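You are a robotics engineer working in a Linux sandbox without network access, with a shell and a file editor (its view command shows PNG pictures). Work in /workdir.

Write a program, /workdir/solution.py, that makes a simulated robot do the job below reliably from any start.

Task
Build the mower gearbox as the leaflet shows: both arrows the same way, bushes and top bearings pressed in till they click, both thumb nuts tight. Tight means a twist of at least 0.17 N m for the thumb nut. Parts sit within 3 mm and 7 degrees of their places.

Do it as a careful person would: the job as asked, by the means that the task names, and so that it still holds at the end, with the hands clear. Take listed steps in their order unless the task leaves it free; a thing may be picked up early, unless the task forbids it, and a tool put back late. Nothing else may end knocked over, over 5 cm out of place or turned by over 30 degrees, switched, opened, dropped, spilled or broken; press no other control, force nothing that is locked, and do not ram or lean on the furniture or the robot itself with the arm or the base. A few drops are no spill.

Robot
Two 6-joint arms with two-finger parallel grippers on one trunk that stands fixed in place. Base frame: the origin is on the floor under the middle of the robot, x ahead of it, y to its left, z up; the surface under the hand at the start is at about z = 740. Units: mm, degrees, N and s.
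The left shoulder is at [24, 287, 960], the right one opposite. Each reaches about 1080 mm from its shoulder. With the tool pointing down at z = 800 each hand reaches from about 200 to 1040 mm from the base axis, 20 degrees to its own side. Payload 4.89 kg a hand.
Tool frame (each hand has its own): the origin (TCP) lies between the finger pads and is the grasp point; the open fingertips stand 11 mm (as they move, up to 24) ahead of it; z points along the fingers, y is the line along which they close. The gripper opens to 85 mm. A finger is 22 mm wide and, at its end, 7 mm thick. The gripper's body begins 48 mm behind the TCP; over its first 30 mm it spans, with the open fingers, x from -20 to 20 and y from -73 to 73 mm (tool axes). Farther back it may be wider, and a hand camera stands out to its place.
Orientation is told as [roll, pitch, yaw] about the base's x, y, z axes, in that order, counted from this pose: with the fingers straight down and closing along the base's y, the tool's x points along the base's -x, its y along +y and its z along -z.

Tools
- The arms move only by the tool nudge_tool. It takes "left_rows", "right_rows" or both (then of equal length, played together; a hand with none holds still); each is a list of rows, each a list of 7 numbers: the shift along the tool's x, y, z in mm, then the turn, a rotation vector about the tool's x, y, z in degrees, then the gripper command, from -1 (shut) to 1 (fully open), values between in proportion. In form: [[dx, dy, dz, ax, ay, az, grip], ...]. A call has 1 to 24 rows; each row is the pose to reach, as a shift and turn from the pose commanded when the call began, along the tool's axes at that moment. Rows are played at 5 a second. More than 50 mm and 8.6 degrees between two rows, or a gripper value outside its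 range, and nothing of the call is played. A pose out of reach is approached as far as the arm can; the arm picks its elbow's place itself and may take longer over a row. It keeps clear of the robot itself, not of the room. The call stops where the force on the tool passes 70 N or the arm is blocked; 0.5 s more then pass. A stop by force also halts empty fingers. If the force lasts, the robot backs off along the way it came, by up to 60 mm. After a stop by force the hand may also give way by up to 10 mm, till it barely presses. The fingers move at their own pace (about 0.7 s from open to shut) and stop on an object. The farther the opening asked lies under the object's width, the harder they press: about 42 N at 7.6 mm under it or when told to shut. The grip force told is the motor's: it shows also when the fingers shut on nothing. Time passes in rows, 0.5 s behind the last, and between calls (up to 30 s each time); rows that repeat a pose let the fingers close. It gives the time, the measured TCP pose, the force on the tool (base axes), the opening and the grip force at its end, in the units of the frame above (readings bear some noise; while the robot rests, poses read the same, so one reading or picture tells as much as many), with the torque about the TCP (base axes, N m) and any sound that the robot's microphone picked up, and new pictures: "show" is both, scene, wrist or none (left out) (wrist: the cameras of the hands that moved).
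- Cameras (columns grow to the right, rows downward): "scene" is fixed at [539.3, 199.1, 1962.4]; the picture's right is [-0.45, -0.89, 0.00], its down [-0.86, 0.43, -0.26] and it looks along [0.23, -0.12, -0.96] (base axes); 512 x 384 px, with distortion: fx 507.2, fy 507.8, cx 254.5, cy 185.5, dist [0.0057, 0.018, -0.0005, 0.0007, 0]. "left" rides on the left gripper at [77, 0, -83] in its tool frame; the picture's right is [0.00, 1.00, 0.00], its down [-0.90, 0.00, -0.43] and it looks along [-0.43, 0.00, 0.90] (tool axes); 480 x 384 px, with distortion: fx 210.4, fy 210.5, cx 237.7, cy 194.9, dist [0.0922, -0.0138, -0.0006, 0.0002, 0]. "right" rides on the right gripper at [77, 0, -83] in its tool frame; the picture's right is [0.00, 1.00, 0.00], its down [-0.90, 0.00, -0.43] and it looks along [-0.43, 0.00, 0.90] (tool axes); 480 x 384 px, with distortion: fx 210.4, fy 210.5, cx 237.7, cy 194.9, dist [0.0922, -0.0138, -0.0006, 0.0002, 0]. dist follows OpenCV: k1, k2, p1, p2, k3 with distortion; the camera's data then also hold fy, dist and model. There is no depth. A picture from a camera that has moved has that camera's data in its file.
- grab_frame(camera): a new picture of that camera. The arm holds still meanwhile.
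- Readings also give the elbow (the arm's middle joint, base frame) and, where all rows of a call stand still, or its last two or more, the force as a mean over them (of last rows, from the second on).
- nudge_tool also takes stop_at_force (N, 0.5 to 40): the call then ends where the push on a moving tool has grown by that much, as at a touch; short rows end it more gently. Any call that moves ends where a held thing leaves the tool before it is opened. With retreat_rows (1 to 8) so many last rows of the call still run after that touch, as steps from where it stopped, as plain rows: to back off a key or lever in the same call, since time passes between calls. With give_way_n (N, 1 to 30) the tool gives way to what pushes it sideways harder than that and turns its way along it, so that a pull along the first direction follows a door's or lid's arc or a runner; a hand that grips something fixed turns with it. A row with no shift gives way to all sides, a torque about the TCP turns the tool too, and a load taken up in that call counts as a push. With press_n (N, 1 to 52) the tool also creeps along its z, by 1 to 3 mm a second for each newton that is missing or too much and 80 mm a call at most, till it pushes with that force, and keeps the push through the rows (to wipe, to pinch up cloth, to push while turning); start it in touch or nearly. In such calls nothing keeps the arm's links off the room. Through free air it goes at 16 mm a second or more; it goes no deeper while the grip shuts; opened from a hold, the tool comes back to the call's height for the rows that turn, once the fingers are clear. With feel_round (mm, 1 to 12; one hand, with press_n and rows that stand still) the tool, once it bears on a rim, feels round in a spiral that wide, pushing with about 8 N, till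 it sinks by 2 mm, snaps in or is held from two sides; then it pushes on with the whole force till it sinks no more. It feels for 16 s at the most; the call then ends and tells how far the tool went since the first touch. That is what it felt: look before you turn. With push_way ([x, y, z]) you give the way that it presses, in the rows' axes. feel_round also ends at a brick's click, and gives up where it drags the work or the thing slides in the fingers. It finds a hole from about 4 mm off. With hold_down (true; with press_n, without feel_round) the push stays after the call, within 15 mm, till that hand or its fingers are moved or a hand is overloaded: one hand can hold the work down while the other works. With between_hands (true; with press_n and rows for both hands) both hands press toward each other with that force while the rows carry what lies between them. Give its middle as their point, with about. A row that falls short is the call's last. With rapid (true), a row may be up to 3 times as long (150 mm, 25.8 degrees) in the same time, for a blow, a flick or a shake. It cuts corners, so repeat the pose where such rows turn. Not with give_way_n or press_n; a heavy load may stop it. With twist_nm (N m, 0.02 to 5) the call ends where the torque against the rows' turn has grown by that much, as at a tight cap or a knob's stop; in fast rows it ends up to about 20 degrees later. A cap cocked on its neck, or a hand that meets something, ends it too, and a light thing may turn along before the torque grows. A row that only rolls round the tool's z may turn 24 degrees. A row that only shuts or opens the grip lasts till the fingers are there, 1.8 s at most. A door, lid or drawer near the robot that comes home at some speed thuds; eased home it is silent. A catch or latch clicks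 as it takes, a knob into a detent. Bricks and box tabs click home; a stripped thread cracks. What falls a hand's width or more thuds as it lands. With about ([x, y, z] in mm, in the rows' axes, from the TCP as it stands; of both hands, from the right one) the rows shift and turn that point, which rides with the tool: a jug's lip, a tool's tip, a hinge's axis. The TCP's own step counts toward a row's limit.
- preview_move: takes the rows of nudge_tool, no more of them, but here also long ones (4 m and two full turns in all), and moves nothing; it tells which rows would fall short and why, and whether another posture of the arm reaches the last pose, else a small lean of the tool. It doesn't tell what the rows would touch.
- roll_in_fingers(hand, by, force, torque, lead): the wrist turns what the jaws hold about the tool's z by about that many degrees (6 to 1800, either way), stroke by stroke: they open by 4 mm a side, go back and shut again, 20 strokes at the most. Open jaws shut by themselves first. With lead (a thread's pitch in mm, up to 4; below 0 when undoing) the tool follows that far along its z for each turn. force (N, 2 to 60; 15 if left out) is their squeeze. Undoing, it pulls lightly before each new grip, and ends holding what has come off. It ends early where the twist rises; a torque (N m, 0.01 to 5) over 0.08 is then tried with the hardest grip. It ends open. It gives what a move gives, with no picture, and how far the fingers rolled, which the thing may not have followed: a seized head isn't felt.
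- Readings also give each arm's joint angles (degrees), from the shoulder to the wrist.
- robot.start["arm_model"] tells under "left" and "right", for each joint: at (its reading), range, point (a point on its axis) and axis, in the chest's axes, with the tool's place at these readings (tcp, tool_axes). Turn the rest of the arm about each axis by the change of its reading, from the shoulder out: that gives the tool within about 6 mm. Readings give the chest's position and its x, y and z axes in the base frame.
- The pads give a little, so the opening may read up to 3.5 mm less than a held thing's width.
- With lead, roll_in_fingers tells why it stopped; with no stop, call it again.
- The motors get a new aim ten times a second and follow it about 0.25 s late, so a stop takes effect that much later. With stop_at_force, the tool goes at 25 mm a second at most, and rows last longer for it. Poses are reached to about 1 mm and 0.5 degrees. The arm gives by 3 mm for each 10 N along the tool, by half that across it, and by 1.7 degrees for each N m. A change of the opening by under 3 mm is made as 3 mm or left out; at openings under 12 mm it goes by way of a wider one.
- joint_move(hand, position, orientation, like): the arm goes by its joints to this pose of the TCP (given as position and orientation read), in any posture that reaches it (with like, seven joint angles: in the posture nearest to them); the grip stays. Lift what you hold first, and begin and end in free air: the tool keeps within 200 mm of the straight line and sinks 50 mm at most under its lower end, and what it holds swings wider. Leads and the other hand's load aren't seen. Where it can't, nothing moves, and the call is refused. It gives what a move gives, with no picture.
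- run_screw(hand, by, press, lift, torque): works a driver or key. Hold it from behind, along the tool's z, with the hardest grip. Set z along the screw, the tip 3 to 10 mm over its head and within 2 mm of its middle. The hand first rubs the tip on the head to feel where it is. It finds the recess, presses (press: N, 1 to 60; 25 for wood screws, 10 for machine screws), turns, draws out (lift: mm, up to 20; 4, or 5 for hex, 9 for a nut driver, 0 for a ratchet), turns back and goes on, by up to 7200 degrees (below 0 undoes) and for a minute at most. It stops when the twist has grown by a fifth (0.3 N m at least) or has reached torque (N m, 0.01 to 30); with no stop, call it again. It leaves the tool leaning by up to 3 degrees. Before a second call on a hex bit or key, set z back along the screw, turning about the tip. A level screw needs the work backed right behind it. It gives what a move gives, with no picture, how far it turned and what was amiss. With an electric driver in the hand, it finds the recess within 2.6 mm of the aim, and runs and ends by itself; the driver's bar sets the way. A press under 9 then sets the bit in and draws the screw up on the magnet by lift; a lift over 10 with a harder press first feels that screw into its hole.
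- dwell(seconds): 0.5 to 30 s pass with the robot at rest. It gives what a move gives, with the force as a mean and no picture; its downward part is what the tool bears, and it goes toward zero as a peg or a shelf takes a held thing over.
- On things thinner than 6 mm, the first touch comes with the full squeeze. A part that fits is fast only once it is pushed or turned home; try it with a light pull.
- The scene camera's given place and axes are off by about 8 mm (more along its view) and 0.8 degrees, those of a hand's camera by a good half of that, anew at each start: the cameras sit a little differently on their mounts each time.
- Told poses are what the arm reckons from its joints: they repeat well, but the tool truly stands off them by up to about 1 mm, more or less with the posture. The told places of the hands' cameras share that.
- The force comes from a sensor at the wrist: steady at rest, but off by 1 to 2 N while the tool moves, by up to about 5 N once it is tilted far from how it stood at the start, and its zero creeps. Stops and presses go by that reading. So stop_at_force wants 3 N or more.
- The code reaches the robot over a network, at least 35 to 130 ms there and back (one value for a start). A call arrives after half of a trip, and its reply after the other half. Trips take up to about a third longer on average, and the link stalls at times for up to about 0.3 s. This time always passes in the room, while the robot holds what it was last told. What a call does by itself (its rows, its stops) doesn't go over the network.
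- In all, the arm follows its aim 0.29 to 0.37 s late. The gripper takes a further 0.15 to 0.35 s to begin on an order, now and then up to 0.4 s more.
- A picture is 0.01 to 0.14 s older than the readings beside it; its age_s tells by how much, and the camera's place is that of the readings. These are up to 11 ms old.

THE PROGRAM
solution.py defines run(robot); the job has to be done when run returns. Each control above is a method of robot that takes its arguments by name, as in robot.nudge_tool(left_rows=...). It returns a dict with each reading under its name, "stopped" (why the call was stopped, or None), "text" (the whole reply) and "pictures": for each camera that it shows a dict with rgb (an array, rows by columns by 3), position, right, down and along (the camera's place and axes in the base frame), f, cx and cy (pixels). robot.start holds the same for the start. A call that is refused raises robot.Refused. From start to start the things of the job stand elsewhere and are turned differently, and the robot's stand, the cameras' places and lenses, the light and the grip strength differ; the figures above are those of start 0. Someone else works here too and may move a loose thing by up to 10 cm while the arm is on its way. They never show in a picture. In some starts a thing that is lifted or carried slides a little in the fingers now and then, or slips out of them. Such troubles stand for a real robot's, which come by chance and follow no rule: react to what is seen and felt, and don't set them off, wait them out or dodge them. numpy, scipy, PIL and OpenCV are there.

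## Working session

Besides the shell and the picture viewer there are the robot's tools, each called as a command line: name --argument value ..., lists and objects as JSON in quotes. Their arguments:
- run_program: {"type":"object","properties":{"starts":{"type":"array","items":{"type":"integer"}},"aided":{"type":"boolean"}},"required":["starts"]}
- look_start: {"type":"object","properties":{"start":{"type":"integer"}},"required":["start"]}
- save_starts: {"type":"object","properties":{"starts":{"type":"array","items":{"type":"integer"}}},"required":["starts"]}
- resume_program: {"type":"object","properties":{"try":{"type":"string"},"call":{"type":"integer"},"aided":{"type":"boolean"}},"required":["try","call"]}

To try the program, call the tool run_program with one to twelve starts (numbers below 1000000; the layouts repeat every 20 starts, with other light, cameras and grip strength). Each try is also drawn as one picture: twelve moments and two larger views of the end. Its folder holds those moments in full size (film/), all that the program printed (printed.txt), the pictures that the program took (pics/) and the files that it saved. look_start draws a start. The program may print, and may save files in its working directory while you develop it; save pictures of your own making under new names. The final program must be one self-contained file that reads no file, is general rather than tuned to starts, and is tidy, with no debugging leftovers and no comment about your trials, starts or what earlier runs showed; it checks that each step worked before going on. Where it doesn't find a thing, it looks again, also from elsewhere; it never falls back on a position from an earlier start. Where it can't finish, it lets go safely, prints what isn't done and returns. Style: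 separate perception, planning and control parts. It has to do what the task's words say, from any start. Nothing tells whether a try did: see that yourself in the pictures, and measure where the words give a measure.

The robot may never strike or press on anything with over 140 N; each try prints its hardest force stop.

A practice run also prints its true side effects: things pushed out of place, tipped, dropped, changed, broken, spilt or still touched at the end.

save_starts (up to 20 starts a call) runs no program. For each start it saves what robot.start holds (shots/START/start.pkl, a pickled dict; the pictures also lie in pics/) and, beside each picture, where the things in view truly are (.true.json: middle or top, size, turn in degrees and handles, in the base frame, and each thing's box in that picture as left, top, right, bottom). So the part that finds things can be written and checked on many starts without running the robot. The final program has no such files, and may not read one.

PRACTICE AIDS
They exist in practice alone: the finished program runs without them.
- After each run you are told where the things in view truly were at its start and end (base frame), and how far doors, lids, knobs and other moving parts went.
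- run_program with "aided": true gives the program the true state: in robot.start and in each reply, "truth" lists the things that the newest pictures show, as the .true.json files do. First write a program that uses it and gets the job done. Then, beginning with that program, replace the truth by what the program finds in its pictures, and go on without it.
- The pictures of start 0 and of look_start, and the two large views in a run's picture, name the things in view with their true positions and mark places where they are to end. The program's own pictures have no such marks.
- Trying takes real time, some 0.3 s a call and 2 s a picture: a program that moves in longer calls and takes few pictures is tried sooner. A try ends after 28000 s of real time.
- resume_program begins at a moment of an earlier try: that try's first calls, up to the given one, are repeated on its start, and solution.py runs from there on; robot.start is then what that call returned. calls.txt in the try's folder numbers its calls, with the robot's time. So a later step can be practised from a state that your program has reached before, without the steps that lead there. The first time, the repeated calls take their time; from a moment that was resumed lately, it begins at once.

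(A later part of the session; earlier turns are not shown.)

```bash
cd /workdir; cat src/30_arm.py src/32_crew.py
```

```text
# ----------------------------------------------------------------------------------------------
# Control: one arm
# ----------------------------------------------------------------------------------------------

FULL_OPENING = 85.0


class Setback(Exception):
    """A step went wrong in a way that another attempt may mend."""


class Arm:
    """Moves one arm. It keeps track of the pose last commanded, from which the robot counts each call's rows."""

    def __init__(self, robot, side):
        self.robot, self.side = robot, side
        self.outward = 1 if side == 'left' else -1
        self.reach = Reach(robot.start['arm_model'][side], np.array(robot.start['chest position']))
        self.camera, self.bench_z = Camera(), BENCH_Z
        self.opening, self.hold, self.parked, self.sounds = FULL_OPENING, None, False, []
        self.read(robot.start)
        self.aim_where_it_is()

    def read(self, reply):
        self.stopped = reply.get('stopped') or ''
        self.position = np.array(reply[f'{self.side}_position'], float)
        self.axes = Rotation.from_euler('xyz', reply[f'{self.side}_orientation'], degrees=True).as_matrix() @ TOOL_DOWN
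        self.force = np.array(reply[f'{self.side}_wrist_force'], float)
        self.moment = np.array(reply[f'{self.side}_moment'], float)
        self.width = reply[f'{self.side}_grip_width']
        self.sounds += re.findall(r'heard: (.*)', reply.get('text', ''))

    def call(self, control, **arguments):
        self.parked = False
        try:
            self.read(getattr(self.robot, control)(**arguments))
        except self.robot.Refused as refusal:
            raise Setback(f'the robot refused a move: {refusal}') from None

    def heard(self, sound):
        """Whether the microphone has picked up this sound since it was last asked for."""
        others = [each for each in self.sounds if sound not in each]
        found, self.sounds = len(others) < len(self.sounds), others
        return found

    def aim_where_it_is(self):
        self.aim, self.arrivals = (self.position, self.axes), 1

    def refine_aim(self, pose):
        """Averages out what is left of the doubt about the commanded pose since the last stop."""
        self.arrivals = min(self.arrivals + 1, 8)
        turn = Rotation.from_matrix(self.axes @ pose.axes.T).as_rotvec() / self.arrivals
        self.aim = pose.position + (self.position - pose.position) / self.arrivals, Rotation.from_rotvec(turn).as_matrix() @ pose.axes

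    @property
    def pose(self):
        place, axes = self.aim
        yaw = np.degrees(np.arctan2(-axes[0, 1], axes[1, 1]))
        return self.reach.unwound(Pose(place, yaw, np.degrees(np.arctan2(axes[:, 2] @ heading(yaw), -axes[2, 2]))))

    @property
    def held_foot(self):
        return self.position + self.axes @ self.hold.foot

    @property
    def tips_z(self):
        return self.position[2] - fingertip_lead(self.width)

    @property
    def grips(self):
        """Whether the fingers still stand at the width of what they hold."""
        return -4.0 < self.width - self.hold.grip.width < 2.0

    def row(self, pose):
        place, axes = self.aim
        turn = Rotation.from_matrix(axes.T @ pose.axes).as_rotvec(degrees=True)
        return [float(value) for value in (*axes.T @ (pose.position - place), *turn, 2 * self.opening / FULL_OPENING - 1)]

    def follow(self, poses, **options):
        """Plays the poses as rows and tells whether the last was reached."""
        for first in range(0, len(poses), 24):
            chunk = poses[first:first + 24]
            self.call('nudge_tool', **{f'{self.side}_rows': [self.row(pose) for pose in chunk]}, **options)
            halted = self.stopped and 'hold nothing' not in self.stopped
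            if halted or 'press_n' in options or np.linalg.norm(self.position - chunk[-1].position) > 4:
                self.aim_where_it_is()
                return False
            self.refine_aim(chunk[-1])
        return True

    def move(self, goal, step=25.0, **options):
        """Goes straight to a pose. A push that ends on the way counts as a lost load, so the move is taken up again."""
        for _ in range(3):
            arrived = self.follow(line(self.pose, self.reach.unwound(goal), step), **options)
            if arrived or 'left the tool' not in self.stopped:
                break
        return arrived

    def rise(self, height, step=15.0):
        return self.move(self.reach.nearest(self.pose.raised(height)), step)

    def set_opening(self, opening):
        self.opening = float(np.clip(opening, 0, FULL_OPENING))
        self.follow([self.pose] * 2)

    def look(self):
        picture = self.robot.grab_frame(camera=self.side)['pictures'][self.side]
        return View(picture, self.camera, self.position, self.axes, self.width)


# ----------------------------------------------------------------------------------------------
# Control: handling things
# ----------------------------------------------------------------------------------------------

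TOUCH = 4.0
PRESS_OPENING = 13.5
NUT_TORQUE = 0.26


def descent(start, end, careful, fast=4.5):
    """Falling heights from start to end, close together round the careful ones."""
    heights = [start]
    while heights[-1] > end:
        ahead = min((heights[-1] - height for height in careful if heights[-1] > height - 3), default=99)
        heights.append(max(heights[-1] - np.clip(ahead - 2, 1.0, fast), end))
    return heights[1:]


class Crew:
    """Both arms among the things on the bench. One works while the other stands aside."""

    def __init__(self, robot, scene):
        self.scene = scene
        self.arms = [Arm(robot, 'left'), Arm(robot, 'right')]

    def travel(self, arm, goal, opening=None):
        opening = arm.opening if opening is None else opening
        for _ in range(3):
            openings = [arm.hold.grip.width] if arm.hold else [arm.opening, opening]
            legs = plan_route(arm.reach, arm.pose, goal, openings, self.scene.obstacles(), arm.hold)
            if legs is None:
                raise Setback(f'the {arm.side} arm finds no clear way')
            up, across, down = (leg + leg[-1:] for leg in legs)
            if opening != arm.opening:
                if not arm.follow(up, rapid=True):
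                    continue
                arm.opening, up = opening, []
            arrived = arm.follow(up + across + down, rapid=True)
            self.check_hold(arm)
            if arrived:
                return
        raise Setback(f'the {arm.side} arm is held up on its way')

    def park(self, arm):
        if not arm.parked:
            self.travel(arm, Pose(np.array([560.0, 520.0 * arm.outward, 1000.0])))
            arm.parked = True

    def go(self, arm, goal, opening=None):
        for other in self.arms:
            if other is not arm:
                self.park(other)
        self.travel(arm, goal, opening)

    def look_from(self, arm, pose, opening=None):
        self.go(arm, pose, opening)
        return arm.look()

    def check_hold(self, arm):
        if arm.hold and 'left the tool' in arm.stopped:
            arm.follow([arm.pose] * 4)
        if arm.hold and not arm.grips:
            arm.hold = None
            raise Setback('a part has slipped out of the fingers')

    def close_on(self, arm, grip, pose, above):
        """Comes down round a thing, from so high above the grasp, and shuts the fingers on it."""
        self.go(arm, pose.raised(min(above + 14, 36)), grip.opening)
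        if abs(arm.width - grip.opening) > 3:
            arm.set_opening(grip.opening)
        arm.move(pose, 3.5, stop_at_force=5)
        if arm.stopped or np.linalg.norm(arm.position - pose.position) > 1.5:
            arm.rise(above + 14)
            raise Setback('the fingers met something on their way down')
        arm.set_opening(0)
        if not -4.0 < arm.width - grip.width < 2.0:
            arm.set_opening(grip.opening)
            arm.rise(above + 14)
            raise Setback('the fingers did not find what they were to take')

    def pick(self, arm, kind, grip, foot, yaw, tilt):
        """Takes a part, or the cover if kind is None, and lifts it."""
        self.close_on(arm, grip, grip.pose(foot, yaw, tilt), (kind.height if kind else COVER_TOP) - grip.height)
        arm.hold = Hold(kind, grip, arm.axes.T @ (foot - arm.position) * [1, 0, 1], tilt)
        arm.rise(34, 6)

    def let_go(self, arm, opening, rise):
        arm.hold, arm.opening = None, opening
        arm.follow([arm.pose] * 2)
        arm.rise(rise)

    def lower(self, arm, place, yaw, end, careful, force=TOUCH):
        """Lowers the load over a place on the bench till it touches or its foot is at end. Gives the height reached."""
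        start = arm.held_foot[2] - place[2]
        poses = [arm.hold.pose(place + height * UP, yaw) for height in descent(start, end, careful)]
        if not arm.follow(poses, stop_at_force=force):
            arm.move(arm.hold.pose(np.r_[place[:2], arm.held_foot[2] + 0.3], yaw))
        self.check_hold(arm)
        return arm.held_foot[2] - place[2]

    def set_down(self, arm, spot, yaw):
        hold = arm.hold
        self.go(arm, hold.pose(spot + 18 * UP, yaw))
        self.lower(arm, spot, yaw, -1.5, [0])
        self.let_go(arm, hold.grip.opening, 30)

    def feel_round(self, arm):
        """Lets a part that bears on a rim find its way in."""
        arm.follow([arm.pose] * 2, press_n=8, feel_round=4, push_way=[float(value) for value in -arm.axes[2]])
        self.check_hold(arm)

    def insert(self, arm, seat, base, yaw):
        """Lowers the part in the hand into its seat, and gives the height that its foot has reached."""
        hold, place = arm.hold, base.point(seat.along)
        rest = THREAD_START if seat.kind is NUT else seat.height + 1.2 * seat.snaps
        careful = (*seat.entries, rest) + (seat.teeth,) * bool(seat.teeth)
        self.go(arm, hold.pose(place + (seat.entries[0] + 10) * UP, yaw))
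        swings, felt = iter((8, -8, 16, -16, 4, -4, 12, -12)), False
        while True:
            height = self.lower(arm, place, yaw, rest - 1.2, careful)
            if height < rest + 2.5:
                return height
            swing = next(swings, None) if seat.teeth and height < seat.teeth + 4 else None
            if swing is not None:
                arm.move(hold.pose(place + (height + 1.5) * UP, arm.pose.yaw))
                yaw = yaw + swing
                arm.move(hold.pose(place + (height + 1.5) * UP, yaw))
            elif not felt:
                felt = True
                self.feel_round(arm)
                place = np.r_[arm.held_foot[:2], place[2]]
            else:
                arm.move(hold.pose(place + (seat.entries[0] + 10) * UP, yaw), 5)
                raise Setback(f'the {seat.kind.name} does not go into its place')

    def bear_on(self, arm, top, yaw):
        """Sets the nearly shut fingers on a part's top, a shaft between them. Gives how far over top they touch."""
        def tips_at(height):
            return Pose(top + (height + fingertip_lead(PRESS_OPENING)) * UP, yaw)

        self.go(arm, tips_at(36), 32)
        arm.move(tips_at(14), 6, stop_at_force=TOUCH)
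        arm.set_opening(PRESS_OPENING)
        if arm.follow([tips_at(height) for height in descent(14, -3, [1], 2.5)], stop_at_force=TOUCH):
            return -3.0
        return arm.tips_z - top[2]

    def press(self, arm, forces, until_snap):
        """Pushes down harder step by step. Tells whether something snapped in."""
        arm.heard('snap')
        snapped = False
        for force in forces:
            arm.follow([arm.pose] * 6, press_n=force)
            snapped |= arm.heard('snap')
            if snapped and until_snap:
                break
        return snapped

    def withdraw(self, arm):
        arm.rise(4)
        arm.set_opening(32)
        arm.rise(32)

    def screw_down(self, arm):
        """Turns the nut in the hand down its stud till it is tight. Tells whether it got so."""
        arm.hold = None
        for _ in range(5):
            arm.call('roll_in_fingers', hand=arm.side, by=1800, force=15, torque=NUT_TORQUE, lead=THREAD_PITCH)
            arm.aim_where_it_is()
            arm.opening = arm.width
            if 'twist' in arm.stopped or arm.tips_z < arm.bench_z + NUT_SEATS[0].height + 1:
                break
        return 'rose to the torque' in arm.stopped

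    def slide(self, arm, frame, grasp, shift):
        """Draws the base or the cover over the bench."""
        pose = grasp.grip.pose(frame.point(grasp.along), grasp.yaw, grasp.tilt)
        self.close_on(arm, grasp.grip, pose, 12)
        arm.follow(line(arm.pose, arm.reach.unwound(pose.moved(shift)), 5), stop_at_force=18)
        self.let_go(arm, grasp.grip.opening, 30)
        return frame.moved((arm.position - pose.position) * [1, 1, 0])
```

```bash
cd /workdir; cat src/40_job.py
```

```text
# ----------------------------------------------------------------------------------------------
# The job
# ----------------------------------------------------------------------------------------------

SURVEY_SHIFTS = ((0, 0), (40, -80), (-35, 60))


class Unfinished(Exception):
    """The job cannot go on."""


class Scout:
    """Looks for things with the hands' cameras and keeps the scene up to date."""

    def __init__(self, crew):
        self.crew, self.scene, self.arms = crew, crew.scene, crew.arms
        self.surveys, self.measured_by = 0, None
        self.base_in_doubt = self.cover_in_doubt = False

    def survey(self):
        """Pictures of the whole bench, from other places each time."""
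        shift, views = SURVEY_SHIFTS[self.surveys % len(SURVEY_SHIFTS)], []
        self.surveys += 1
        for arm in self.arms[::-1]:
            own = [self.crew.look_from(arm, pose, FULL_OPENING) for pose in survey_poses(arm, shift)]
            if not arm.camera.wood.any():
                learn_wood(own)
            views += own
        return views

    def take_stock(self):
        """Finds the base, learns the cameras' mounts on it, and then finds everything else."""
        views = self.survey()
        base = find_body(views, base_outline, greyness, 12, BASE_HALF, (-12.0, -6.0, 0.0, 6.0, 12.0))
        if base is None:
            raise Setback('the base is not in sight')
        for arm in self.arms:
            poses = calibration_poses(arm, np.r_[base.point(BODY_MIDDLE)[:2], BENCH_Z + DECK_TOP])
            own = [self.crew.look_from(arm, pose) for pose in poses]
            base = calibrate(own, base)
            if base is None:
                raise Setback(f'the {arm.side} camera gives no steady place for the base')
            arm.bench_z = base.place[2]
            views += own
        for view in views:
            view.mount(view.camera.error)
        self.scene.base = base
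        self.scene.leaflet = find_leaflet(views, base)
        self.note_all(views)
        for _ in range(2):
            if self.scene.missing() or not self.scene.cover or not self.scene.rack:
                self.note_all(self.survey())

    def note_all(self, views):
        scene = self.scene
        if not scene.cover and not scene.covered:
            scene.cover = find_body(views, cover_outline, redness, COVER_SHOULDER, COVER_HALF)
        if not scene.rack:
            scene.rack = find_rack(views)
            if scene.rack:
                scene.loose += [Part(seat.kind, scene.rack.point(x, 0, RACK_FLOOR)) for x, seat in zip(RACK_HOLES, SHAFT_SEATS)]
        scene.note(find_rings(views))

    def views_round(self, point):
        """Wide pictures of a place from several sides, one at a time."""
        for arm, pose in plan_overviews(self.arms, np.r_[point[:2], BENCH_Z + 20], self.scene.obstacles())[:3]:
            yield self.crew.look_from(arm, pose, FULL_OPENING)

    def search(self, kind, near):
        """Looks for a missing part: first round the place where it was last known to be, then all over the bench."""
        wanted = len(self.scene.missing([kind]))
        for views in itertools.chain(([view] for view in self.views_round(near)), (self.survey() for _ in range(2))):
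            self.note_all(views)
            if len(self.scene.missing([kind])) < wanted:
                return
        raise Unfinished(f'the {kind.name} cannot be found')

    def confirm_part(self, part, grasp):
        """Measures a part from close by, and takes in what has changed round it."""
        view = self.crew.look_from(grasp.arm, grasp.look, grasp.grip.opening)
        level = grasp.arm.bench_z + RACK_FLOOR * (part.kind not in RINGS)
        foot, fit = locate_part([view], part.kind, np.r_[part.foot[:2], level], 8)
        there = fit.share > 0.4 and fit.count >= 20
        if there:
            part.foot = foot
        else:
            self.scene.loose.remove(part)
        self.scene.note(find_rings([view]))
        if not there:
            raise Setback(f'the {part.kind.name} is not where it was')

    def measure(self, arm, pose, outline_from, guess, opening=None):
        """Measures the base or the cover with this arm's camera. Gives None if it is not near the guess."""
        view = self.crew.look_from(arm, pose, opening)
        for spread, swing in ((4.0, 1.5), (25.0, 12.0)):
            frame, fit = locate_body([view], outline_from, Frame(np.r_[guess.place[:2], arm.bench_z], guess.yaw), spread, swing)
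            if fit.share > 0.5 and fit.count > 50:
                return Frame(np.r_[frame.place[:2], arm.bench_z], frame.yaw)
        return None

    def measure_base(self, arm, pose, opening=None):
        base = self.measure(arm, pose, self.scene.gearbox_outline, self.scene.base, opening)
        if base is None:
            self.base_in_doubt = True
            raise Setback('the base is not where it was')
        self.scene.base, self.measured_by = base, arm
        return base

    def measure_cover(self, grasp):
        cover = self.measure(grasp.arm, grasp.look, cover_outline, self.scene.cover, grasp.grip.opening)
        if cover is None:
            self.cover_in_doubt = True
            raise Setback('the cover is not where it was')
        self.scene.cover = cover
        return cover

    def settle_doubts(self):
        """Finds the base and the cover again where they have been missed."""
        scene = self.scene
        if self.base_in_doubt:
            tint, level, half = (redness, DECK_TOP + COVER_SHOULDER, COVER_HALF) if scene.covered else (greyness, 12, BASE_HALF)
            scene.base, self.base_in_doubt = self.find_again('base', scene.base, scene.gearbox_outline, tint, level, half), False
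        if self.cover_in_doubt:
            scene.cover, self.cover_in_doubt = self.find_again('cover', scene.cover, cover_outline, redness, COVER_SHOULDER, COVER_HALF), False

    def find_again(self, name, last, *looks):
        views = []
        for more in itertools.chain(([view] for view in self.views_round(last.place)), (self.survey() for _ in range(2))):
            views += more
            frame = find_body(views, *looks)
            if frame:
                return frame
        raise Unfinished(f'the {name} cannot be found')


class Job:
    """The leaflet's steps, each tried again where it goes wrong."""

    def __init__(self, robot):
        self.scene = Scene()
        self.crew = Crew(robot, self.scene)
        self.arms = self.crew.arms
        self.scout = Scout(self.crew)
        self.last_seen = {}

    def steps(self):
        def mounting(seats):
            for seat in seats:
                yield f'putting in a {seat.kind.name}', lambda seat=seat: self.mount(seat)
                if seat.snaps:
                    yield f'pressing in a {seat.kind.name}', lambda seat=seat: self.press_home(seat)

        yield 'finding the parts', self.scout.take_stock
        yield 'bringing the base within reach', self.place_base
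        yield from mounting(BUSH_SEATS + DOWEL_SEATS + SHAFT_SEATS + GEAR_SEATS)
        for seat in GEAR_SEATS[1:]:
            yield f'checking the {seat.kind.name}', lambda seat=seat: self.check_gear(seat)
        yield 'putting on the cover', self.mount_cover
        yield from mounting(NUT_SEATS + BEARING_SEATS + [PULLEY_SEAT])

    def attempt(self, name, step):
        for _ in range(8):
            try:
                self.free_hands()
                self.scout.settle_doubts()
                return step()
            except Setback as setback:
                print(f'{name}: {setback}')
        raise Unfinished('it went wrong too often')

    def free_hands(self):
        for arm in self.arms:
            if arm.hold and arm.hold.kind in RINGS:
                self.set_aside(arm)

    def set_aside(self, arm, banned=None):
        kind = arm.hold.kind
        place = plan_set_down(arm, self.scene, self.arms if banned else builders(self.arms, self.scene.base, 20), banned)
        if place is None:
            raise Unfinished(f'there is no room to set the {kind.name} down')
        self.crew.set_down(arm, *place)
        self.scene.loose.append(Part(kind, place[0]))

    def take(self, part, grasp):
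        self.last_seen[part.kind] = part.foot
        self.scout.confirm_part(part, grasp)
        pose = grasp.grip.pose(part.foot, grasp.yaw, grasp.tilt)
        if room_to_descend(pose, grasp.grip, part.foot[2] + grasp.grip.height, self.scene.obstacles(part)) < 2:
            raise Setback(f'something stands in the way of the {part.kind.name}')
        self.crew.pick(grasp.arm, part.kind, grasp.grip, part.foot, grasp.yaw, grasp.tilt)
        self.scene.loose.remove(part)

    def shift(self, part, banned=None):
        """Moves a part to a free place nearer by."""
        grasp = plan_grasp(self.arms, part, part_grip(part.kind, False), TILTS, self.scene.obstacles(part))
        if grasp is None:
            raise Setback(f'there is no way to take the {part.kind.name}')
        self.take(part, grasp)
        self.set_aside(grasp.arm, banned)

    def fetch(self, seat):
        """Takes a part for this seat in such a way that it can be put in. Gives the arm that holds it."""
        kind, scene, grip = seat.kind, self.scene, part_grip(seat.kind)
        for arm in self.arms:
            if arm.hold:
                return arm
        if not any(part.kind is kind for part in scene.loose):
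            self.scout.search(kind, self.last_seen.get(kind, scene.base.place))
        tilts = [tilt for tilt in TILTS if kind not in RINGS or abs(tilt) <= STEEPEST_MOUNT * (kind is not NUT)]
        for _ in range(3):
            parts = [part for part in scene.loose if part.kind is kind]
            grasps = [(plan_grasp(self.arms, part, grip, tilts, scene.obstacles(part),
                                  lambda arm, tilt: plan_mount(arm.reach, scene, seat, foreseen_hold(kind, grip, tilt))), part) for part in parts]
            if any(grasp for grasp, _ in grasps):
                grasp, part = min((pair for pair in grasps if pair[0]), key=lambda pair: pair[0].cost)
                self.take(part, grasp)
                return grasp.arm
            if kind in RINGS:
                self.shift(parts[0])
        raise Setback(f'there is no way to take the {kind.name}')

    def mount(self, seat):
        arm = self.fetch(seat)
        plan = plan_mount(arm.reach, self.scene, seat, arm.hold)
        if plan is None:
            raise Setback(f'there is no way to put the {seat.kind.name} in')
        yaw, look = plan
        base = self.scout.measure_base(arm, look)
        self.crew.insert(arm, seat, base, yaw)
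        self.scene.filled.append(seat)
        if seat.kind is NUT and not self.crew.screw_down(arm):
            raise Unfinished('a thumb nut does not get tight')
        self.crew.let_go(arm, seat.kind.grip_width + 14, seat.kind.height - part_grip(seat.kind).height + 14)

    def bear_on(self, seat):
        """Sets the fingers on a part that is built in. Gives the arm, and how far the part stands over its place."""
        arm, yaw, look = plan_press(sorted(self.arms, key=lambda arm: arm.parked), self.scene, seat)
        if arm is not self.scout.measured_by:
            self.scout.measure_base(arm, look, 32)
        return arm, self.crew.bear_on(arm, self.scene.base.point(seat.along, 0, seat.height + seat.kind.height), yaw)

    def press_home(self, seat):
        arm, proud = self.bear_on(seat)
        snapped = -2 < proud < 5 and self.crew.press(arm, (22, 32, 42, 52), True)
        proud = arm.tips_z - self.scene.base.point(0, 0, seat.height + seat.kind.height)[2]
        self.crew.withdraw(arm)
        if not snapped:
            raise Setback(f'the {seat.kind.name} did not click')

    def check_gear(self, seat):
        """Presses on a gear's hub, so that the bush under it is sure to be home."""
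        arm, proud = self.bear_on(seat)
        if -2 < proud < 3:
            self.crew.press(arm, (45,), False)
        self.crew.withdraw(arm)
        if not -2 < proud < 3:
            raise Setback(f'the {seat.kind.name} is not down in its place')

    def bring_nearer(self, name, half, grip, alongs, suits):
        """Slides the base or the cover to a place that suits, or clears the way for that. Tells whether there is such a place."""
        scene, own = self.scene, 'gearbox' if name == 'base' else name
        frame = getattr(scene, name)
        rings = [part for part in scene.loose if part.kind in RINGS]
        studs = [column(frame.point(along), 4, STUD_TOP) for along in STUDS] * (name == 'base')
        for shift, blocking in plan_slides(frame, half, suits, scene.obstacles(own, *rings), scene.loose)[:40]:
            others = scene.obstacles(own, *blocking)

            def usable(arm, pose):
                way = line(pose, pose.moved(shift), 15)
                return reaches_down(arm.reach, way[-1], 30) and room(way, [grip.opening], others[others[:, 2] > BENCH_Z + grip.height], least=5) >= 5

            grasp = plan_body_grasp(self.arms, frame, grip, alongs, 40, np.concatenate([others] + studs), usable)
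            if grasp:
                break
        else:
            return False
        for part in blocking:
            self.shift(part, lambda spots, radius: swept_gap(spots, frame, half, shift) < radius + 26)
        if not blocking:
            measured = self.scout.measure_base(grasp.arm, grasp.look, grip.opening) if name == 'base' else self.scout.measure_cover(grasp)
            if apart(measured.place, frame.place) < 6:
                grasp.yaw += measured.yaw - frame.yaw
                setattr(scene, name, self.crew.slide(grasp.arm, measured, grasp, shift))
                self.scout.measure_base(grasp.arm, grasp.look.moved(shift)) if name == 'base' else self.scout.measure_cover(replace(grasp, look=grasp.look.moved(shift)))
        return True

    def place_base(self):
        """Brings the base where both arms can work on it upright, or else one of them."""
        for wanted, _ in itertools.product((2, 1), range(6)):
            if len(builders(self.arms, self.scene.base, 22)) >= wanted:
                return
            self.bring_nearer('base', BASE_HALF, BASE_GRIP, BODY_MIDDLE + np.arange(-54, 55, 18), lambda base: len(builders(self.arms, base, 30)) >= wanted)
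        raise Unfinished('the base cannot be brought within reach')

    def mount_cover(self):
        scene, crew = self.scene, self.crew

        def placing(arm, cover, pose):
            """The tool's pose with the cover in its place."""
            return COVER_GRIP.pose(scene.base.point(BODY_MIDDLE, 0, DECK_TOP), pose.yaw + scene.base.yaw - cover.yaw, pose.tilt)

        def plan(cover):
            return plan_body_grasp(self.arms, cover, COVER_GRIP, [BODY_MIDDLE], 16, scene.obstacles('cover'),
                                   lambda arm, pose: reaches_down(arm.reach, placing(arm, cover, pose), 96))

        def suits(cover):
            poses = [COVER_GRIP.pose(cover.point(BODY_MIDDLE), cover.yaw + turn, 0) for turn in (0, 180)]
            return any(arm.reach.holds(pose.raised(30), 30) and arm.reach.holds(placing(arm, cover, pose).raised(96)) for arm in self.arms for pose in poses)

        if not scene.cover:
            raise Unfinished('the cover cannot be found')
        for _ in range(5):
            grasp = plan(scene.cover)
            if grasp:
                break
            self.bring_nearer('cover', COVER_HALF, COVER_GRIP, BODY_MIDDLE + np.arange(-72, 73, 18), suits)
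        else:
            raise Unfinished('the cover cannot be brought within reach')
        arm, turn = grasp.arm, grasp.yaw - scene.cover.yaw
        look = plan_look(arm.reach, scene.base.point(BODY_MIDDLE, 0, DECK_TOP), scene.base.yaw + turn, grasp.tilt,
                         (215, 240, 270), COVER_GRIP.opening, scene.obstacles(), slants=(0, 8, 16, 24))
        base = self.scout.measure_base(arm, look[1], COVER_GRIP.opening)
        cover = self.scout.measure_cover(grasp)
        crew.pick(arm, None, COVER_GRIP, cover.point(BODY_MIDDLE), cover.yaw + turn, grasp.tilt)
        scene.cover = None
        place = base.point(BODY_MIDDLE)
        crew.go(arm, arm.hold.pose(place + 112 * UP, base.yaw + turn))
        height = crew.lower(arm, place, base.yaw + turn, DECK_TOP - 2, (STUD_TOP, 29, DECK_TOP), 5.0)
        if height > DECK_TOP + 2:
            raise Unfinished('the cover does not go on')
        scene.covered = True
        crew.let_go(arm, COVER_GRIP.opening, 30)

    def finish(self):
        for arm in self.arms:
            self.crew.park(arm)


def run(robot):
    job = Job(robot)
    steps = list(job.steps())
    for done, (name, step) in enumerate(steps):
        try:
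            job.attempt(name, step)
        except Unfinished as reason:
            print(f'Stopped at {name}, because {reason}. Not done: ' + '; '.join(name for name, _ in steps[done:]) + '.')
            break
    else:
        print('The gearbox is built.')
    job.finish()
```

```bash
cd /workdir; cat dev/log.py dev/mock.py dev/per.py dev/b.sh; ls runs; ls runs/021_start2 | head -30
```

```text
import pickle, time, traceback
np.set_printoptions(suppress=True, precision=2, linewidth=200, legacy='1.25')
LOG, NOTES, CLOCK, CALLS = [], open('notes.txt', 'w'), [0.0], [0]
def note(*a): print(f'[{CALLS[0]} {CLOCK[0]:.0f}]', *a, file=NOTES, flush=True)
_print = print
def print(*a, **k):
    _print(*a, **k)
    if 'file' not in k: note('PRINT', *a)
def _logged(self):
    r = self.robot.grab_frame(camera=self.side); CALLS[0] += 1
    v = View(r['pictures'][self.side], self.camera, self.position, self.axes, self.width)
    LOG.append(dict(call=CALLS[0], side=self.side, pic={**r['pictures'][self.side], 'rgb': cv2.imencode('.png', np.asarray(r['pictures'][self.side]['rgb']))[1]}, truth=r.get('truth'), position=self.position, axes=self.axes, width=self.width, error=self.camera.error, wood=self.camera.wood,
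                    hold=self.hold and (self.hold.kind and self.hold.kind.name, self.hold.foot, self.hold.tilt), step=STEP[0]))
    if self.hold and r.get('truth'):
        t = min(r['truth'], key=lambda t: np.linalg.norm(np.array(t['centre']) - self.held_foot))
        h = self.hold.kind.height if self.hold.kind else COVER_TOP
        note('   truth in hand', t['name'], (np.array(t['centre']) - self.held_foot - h / 2 * UP) @ attitude(self.pose.yaw), 'tilt', t['tilt'])
    return v
Arm.look = _logged
STEP = ['']
_call = Arm.call
def _called(self, control, **kw):
    f = getattr(self.robot, control)
    class R:
        Refused = self.robot.Refused
    def g(**kw):
        r = f(**kw); CALLS[0] += 1; CLOCK[0] = r['clock']; self.reply = r
        heard = re.findall(r'heard: (.*)', r['text'])
        if heard or (r['stopped'] and 'as was asked' not in r['stopped']) or 'feel_round' in kw or control != 'nudge_tool':
            note('   !!', self.side, control, r[self.side + '_position'], r[self.side + '_wrist_force'], r[self.side + '_grip_width'], heard, (r['stopped'] or '')[:150], r['text'].split('chest axes')[1].split('\n', 1)[1][:300].replace('\n', ' | ') if '\n' in r['text'].split('chest axes')[1] else '')
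        return r
    real, self.robot = self.robot, R
    setattr(R, control, g)
    try: _call(self, control, **kw)
    finally: self.robot = real
Arm.call = _called
def traced(owner, name, tell):
    f = owner[name] if isinstance(owner, dict) else getattr(owner, name)
    def g(*a, **k):
        r = f(*a, **k)
        try: note(*tell(r, *a, **k))
        except Exception as e: note('trace fail', name, e)
        return r
    if isinstance(owner, dict): owner[name] = g
    else: setattr(owner, name, g)
traced(globals(), 'locate_part', lambda r, v, kind, guess, *a: ('  locate', kind.name, r[0], 'moved', r[0] - guess, round(r[1].share, 2), r[1].count))
_lb = locate_body
def locate_body(views, o, guess, spread=4.0, swing=2.0, heights=(0.0,)):
    r = _lb(views, o, guess, spread, swing, heights)
    if len(heights) == 1: note('  body', r[0].place, round(r[0].yaw, 2), 'moved', r[0].place - guess.place, round(r[0].yaw - guess.yaw, 2), round(r[1].share, 2), r[1].count)
    return r
traced(globals(), 'calibrate', lambda r, views, g: ('calibrated', r, views[0].camera.error))
traced(Crew, 'pick', lambda r, c, arm, kind, grip, foot, yaw, tilt: ('  picked', arm.side, kind and kind.name, 'yaw', round(yaw), 'tilt', tilt, 'w', arm.width, arm.force))
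traced(Crew, 'lower', lambda r, c, arm, place, yaw, end, *a: ('  lowered', round(r, 1), 'end', end, 'yaw', round(yaw), 'F', arm.force, 'w', arm.width))
traced(Crew, 'bear_on', lambda r, c, arm, *a: ('  bears', round(r, 2), 'F', arm.force, 'w', arm.width))
traced(Crew, 'press', lambda r, c, arm, *a: ('  pressed', r, round(arm.tips_z - arm.bench_z, 2), 'F', arm.force, 'w', arm.width))
traced(Crew, 'slide', lambda r, c, arm, frame, grasp, shift: ('  slid', arm.side, shift, 'along', grasp.along, 'tilt', grasp.tilt, r))
traced(Crew, 'set_down', lambda r, c, arm, spot, yaw: ('  set down', spot))
traced(Scout, 'note_all', lambda r, s, views: ('  noted', len(views), 'missing', [k.name for k in s.scene.missing()], 'cover', s.scene.cover, 'rack', s.scene.rack, 'leaflet', s.scene.leaflet, [(p.kind.name, p.foot[:2].round().tolist()) for p in s.scene.loose]))
_attempt = Job.attempt
def _attempted(self, name, step):
    STEP[0] = name; note('STEP', name, 'cpu', round(time.process_time())); JOB[0] = self
    pickle.dump(dict(scene={k: v for k, v in vars(self.scene).items() if k not in ('loose', 'filled')} | dict(base=self.scene.base and (self.scene.base.place, self.scene.base.yaw), cover=self.scene.cover and (self.scene.cover.place, self.scene.cover.yaw), rack=self.scene.rack and (self.scene.rack.place, self.scene.rack.yaw)),
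                     loose=[(p.kind.name, p.foot) for p in self.scene.loose], filled=len(self.scene.filled),
                     arms=[(a.camera.error, a.camera.wood, a.bench_z, a.opening, a.parked) for a in self.arms]), open(f'state_{CALLS[0]}.pkl', 'wb'))
    if STOP_AT and name == STOP_AT: raise Unfinished('dev stop')
    return _attempt(self, name, step)
Job.attempt = _attempted
JOB = [None]
STOP_AT = None
_run = run
def run(robot):
    try: _run(robot)
    except Exception: print(traceback.format_exc()[-900:])
    finally:
        print('clock', CLOCK[0], 'cpu', round(time.process_time()))
        pickle.dump(LOG, open('log.pkl', 'wb'))
exec(open('/workdir/dev/per.py').read())
import traceback
NAMES={'bronze bush':BUSH,'hollow dowel':DOWEL,'gear spacer':SPACER,'large gear':LARGE_GEAR,'double gear':DOUBLE_GEAR,'small gear':SMALL_GEAR,'top bearing':BEARING,'belt pulley':PULLEY,'thumb nut':NUT}
class Robot:
    class Refused(Exception): pass
    def __init__(s,n):
        s.start=pickle.load(open(f'/workdir/shots/{n%20}/start.pkl','rb')); s.clock=0
        s.P={h:np.array(s.start[h+'_position'],float) for h in('left','right')}; s.R={h:TOOL_DOWN.copy() for h in s.P}; s.w={h:85. for h in s.P}; s.want=22
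    def reply(s,stopped=None,text=''):
        r=dict(stopped=stopped,text=text,clock=s.clock)
        for h in s.P:
            r[h+'_position']=s.P[h]; r[h+'_orientation']=Rotation.from_matrix(s.R[h]@TOOL_DOWN).as_euler('xyz',degrees=True); r[h+'_wrist_force']=r[h+'_moment']=[0,0,0]; r[h+'_grip_width']=s.w[h]
        return r
    def nudge_tool(s,left_rows=None,right_rows=None,rapid=False,press_n=None,**k):
        h='left' if left_rows else 'right'; rows=np.array(left_rows or right_rows); assert len(rows)<=24
        prev=np.zeros(7); m=3 if rapid else 1
        arm=s.job.arms[h=='right']
        for r in rows:
            assert np.linalg.norm(r[:3]-prev[:3])<=50*m,'step'
            assert np.degrees((Rotation.from_rotvec(prev[3:6],degrees=True).inv()*Rotation.from_rotvec(r[3:6],degrees=True)).magnitude())<=8.6*m,'turn'
            prev=r
        s.P[h]=s.P[h]+s.R[h]@r[:3]; s.R[h]=s.R[h]@Rotation.from_rotvec(r[3:6],degrees=True).as_matrix()
        s.w[h]=(r[6]+1)*42.5 if r[6]>-1 else s.want; s.clock+=len(rows)/5+.6
        return s.reply(text='heard: snap' if press_n else '')
    def roll_in_fingers(s,hand,**k):
        s.w[hand]=34; s.P[hand]=s.P[hand]-6.2*UP; s.clock+=160; return s.reply('the twist at the wrist rose to the torque asked for')
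def stock(self):
    th={}
    for f in glob.glob(f'/workdir/shots/{N%20}/pics/*.true.json'):
        for t in json.load(open(f))['things']: th.setdefault((t['name'],round(t['centre'][0]/5),round(t['centre'][1]/5)),t)
    sc=self.scene; g=lambda n:[t for t in th.values() if t['name']==n]
    def fr(t): return Frame(np.r_[t['centre'][:2],740.]+6*heading(t['yaw']+180),t['yaw']+180)
    sc.base=fr(g('gearbox base')[0]); sc.cover=fr(g('gearbox cover')[0])
    L=np.r_[g('long shaft')[0]['centre'][:2],740.]; S=min((np.r_[t['centre'][:2],740.] for t in g('short shaft')),key=lambda p:apart(p,L))
    sc.rack=Frame(S,np.degrees(np.arctan2(*(L-S)[1::-1])))
    sc.loose=[Part(seat.kind, sc.rack.point(RACK_PITCH * (1 - k), 0, RACK_FLOOR)) for k, seat in enumerate(SHAFT_SEATS)]
    sc.loose+=[Part(NAMES[t['name']],np.r_[t['centre'][:2],740.]) for t in th.values() if t['name'] in NAMES]
    sc.leaflet=(np.array([1085.,-200,740]),np.array([1075.,250,740]))
    rng=np.random.default_rng(N)
    for k in sc.missing():
        while True:
            p=np.array([rng.uniform(615,1000),rng.uniform(-450,200),740])
            if np.linalg.norm((sc.obstacles()-p)[:,:2],axis=1).min()>k.radius+22: break
        sc.loose.append(Part(k,p))
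Scout.take_stock=stock
Arm.look=lambda s:None
Scout.confirm_part=lambda s,part,g:s.crew.go(g.arm,g.look,g.grip.opening)
def measure(s,arm,pose,o,guess,opening=None): s.crew.go(arm,pose,opening); return guess
Scout.measure=measure
EV=[]
_c=Crew.close_on
def close_on(s,arm,grip,pose,above):
    arm.robot.want=grip.width; EV.append(f'{arm.side[0]}{int(grip.width)}'+(f'/{int(pose.tilt)}' if pose.tilt else '')); _c(s,arm,grip,pose,above)
Crew.close_on=close_on
_s=Crew.set_down
def sd(s,*a): EV[-1]+='*'; _s(s,*a)
Crew.set_down=sd
_b=Crew.bear_on
Crew.bear_on=lambda s,*a:_b(s,*a)*0
_sl=Crew.slide
def sl(s,arm,f,g,shift): r=_sl(s,arm,f,g,shift); EV[-1]+=str(shift[:2].astype(int)); return r
Crew.slide=sl
_i=Job.__init__
def init(s,robot): _i(s,robot); robot.job=s
Job.__init__=init
for N in map(int,sys.argv[1:]):
    t0=time.time(); EV.clear(); r=Robot(N); print('==',N,end=' ')
    try: run(r)
    except Exception: print(traceback.format_exc()[-700:])
    print('  ',' '.join(EV),'clock',round(r.clock),'cpu',round(time.time()-t0))
import glob,pickle,time,json,sys
src=''.join(open(f).read() for f in sorted(glob.glob('/workdir/src/*.py')))
exec(compile(src,'/workdir/tmp/all.py','exec')); open('/workdir/tmp/all.py','w').write(src)
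np.set_printoptions(suppress=True, precision=2, linewidth=200)
def load(run):
    L=pickle.load(open(f'/workdir/runs/{run}/log.pkl','rb')); cams={'left':Camera(),'right':Camera()}; out=[]
    for t,c,r,last in L:
        if c=='scene': continue
        R=Rotation.from_euler('xyz',last[c+'_orientation'],degrees=True).as_matrix()@TOOL_DOWN
        v=View(r['pictures'][c],cams[c],np.array(last[c+'_position']),R,last[c+'_grip_width']); v.tag=t; v.side=c; v.truth=r.get('truth'); out.append(v)
    return out,cams
def draw(v,outlines,f=2,box=None,mask=False):
    im=v.rgb[:,:,::-1].copy()
    if mask: im[v.clear<.5]=im[v.clear<.5]*0.6+np.array([100,0,0])
    im=cv2.resize(im,None,fx=f,fy=f,interpolation=cv2.INTER_CUBIC)
    for o in outlines:
        for u in v.project(o.points): cv2.circle(im,tuple(np.round((u+.5)*f*16-8).astype(int).tolist()),12,(0,255,0),-1,cv2.LINE_AA,4)
    if box is not None:
        c,r=box; c=v.project(np.array(c,float)); im=cv2.getRectSubPix(im,(int(2*r*f),int(2*r*f)),tuple((c*f).tolist()))
    return im
def sheet(ims,n,path='/workdir/tmp/a.png'):
    ims=list(ims); ims+=[ims[0]*0]*(-len(ims)%n); cv2.imwrite(path,np.vstack([np.hstack(ims[i:i+n]) for i in range(0,len(ims),n)]))
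STARTS='21 22 23 24 25 26 29 30 32 33 36 39'.split()
def loadcal(s):
    vs,cams=load('020_start'+str(s)); c=pickle.load(open(f'/workdir/tmp/cal/{s}.pkl','rb'))
    for h in cams: cams[h].error,cams[h].wood=c[h][:2]
    for v in vs: v.mount(v.camera.error)
    th={}
    for v in vs:
        for t in (v.truth or []): th[(t['name'],tuple(t['centre']))]=t
    for f in glob.glob(f'/workdir/shots/{int(s)%20}/pics/*.true.json'):
        for t in json.load(open(f))['things']: th[(t['name'],tuple(t['centre']))]=t
    return vs,cams,Frame(c['left'][2],c['left'][3]),list(th.values())
def load2(run):
    L=pickle.load(open(f'/workdir/runs/{run}/log.pkl','rb')); cams={'left':Camera(),'right':Camera()}; out=[]
    for e in L:
        c=cams[e['side']]; c.error,c.wood=e['error'],e['wood']
    for e in L:
        pic=dict(e['pic']); pic['rgb']=cv2.imdecode(pic['rgb'],1)
        v=View(pic,cams[e['side']],e['position'],e['axes'],e['width'])
        for k in ('call','side','truth','step','hold'): setattr(v,k,e[k])
        v.tag=e.get('tag'); out.append(v)
    return out,cams
#!/bin/bash
# b.sh [python line] : solution = src + dev/log.py + line
cd /workdir; cat src/*.py dev/log.py > solution.py; echo "$1" >> solution.py; python3 -m py_compile solution.py
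002_start4
003_start0
004_start0
005_start0
006_start0
006_start10
006_start2
006_start4
007_start0
008_start0
009_start0
010_start0
011_start0
012_start0
013_start0
014_start0
015_start0
016_start0
017_start0
018_start0
019_start0
020_start21
020_start22
020_start23
020_start24
020_start25
020_start26
020_start29
020_start30
020_start32
020_start33
020_start36
020_start39
021_start0
021_start1
021_start2
021_start3
021_start4
021_start5
021_start6
021_start7
calls.txt
film.png
log.pkl
notes.txt
printed.txt
solution.py
state_0.pkl
state_127.pkl
state_142.pkl
state_152.pkl
state_169.pkl
state_178.pkl
state_191.pkl
state_200.pkl
state_216.pkl
state_230.pkl
state_242.pkl
state_255.pkl
state_268.pkl
state_299.pkl
state_312.pkl
state_337.pkl
state_351.pkl
state_360.pkl
state_369.pkl
state_378.pkl
state_394.pkl
state_422.pkl
state_441.pkl
state_458.pkl
```

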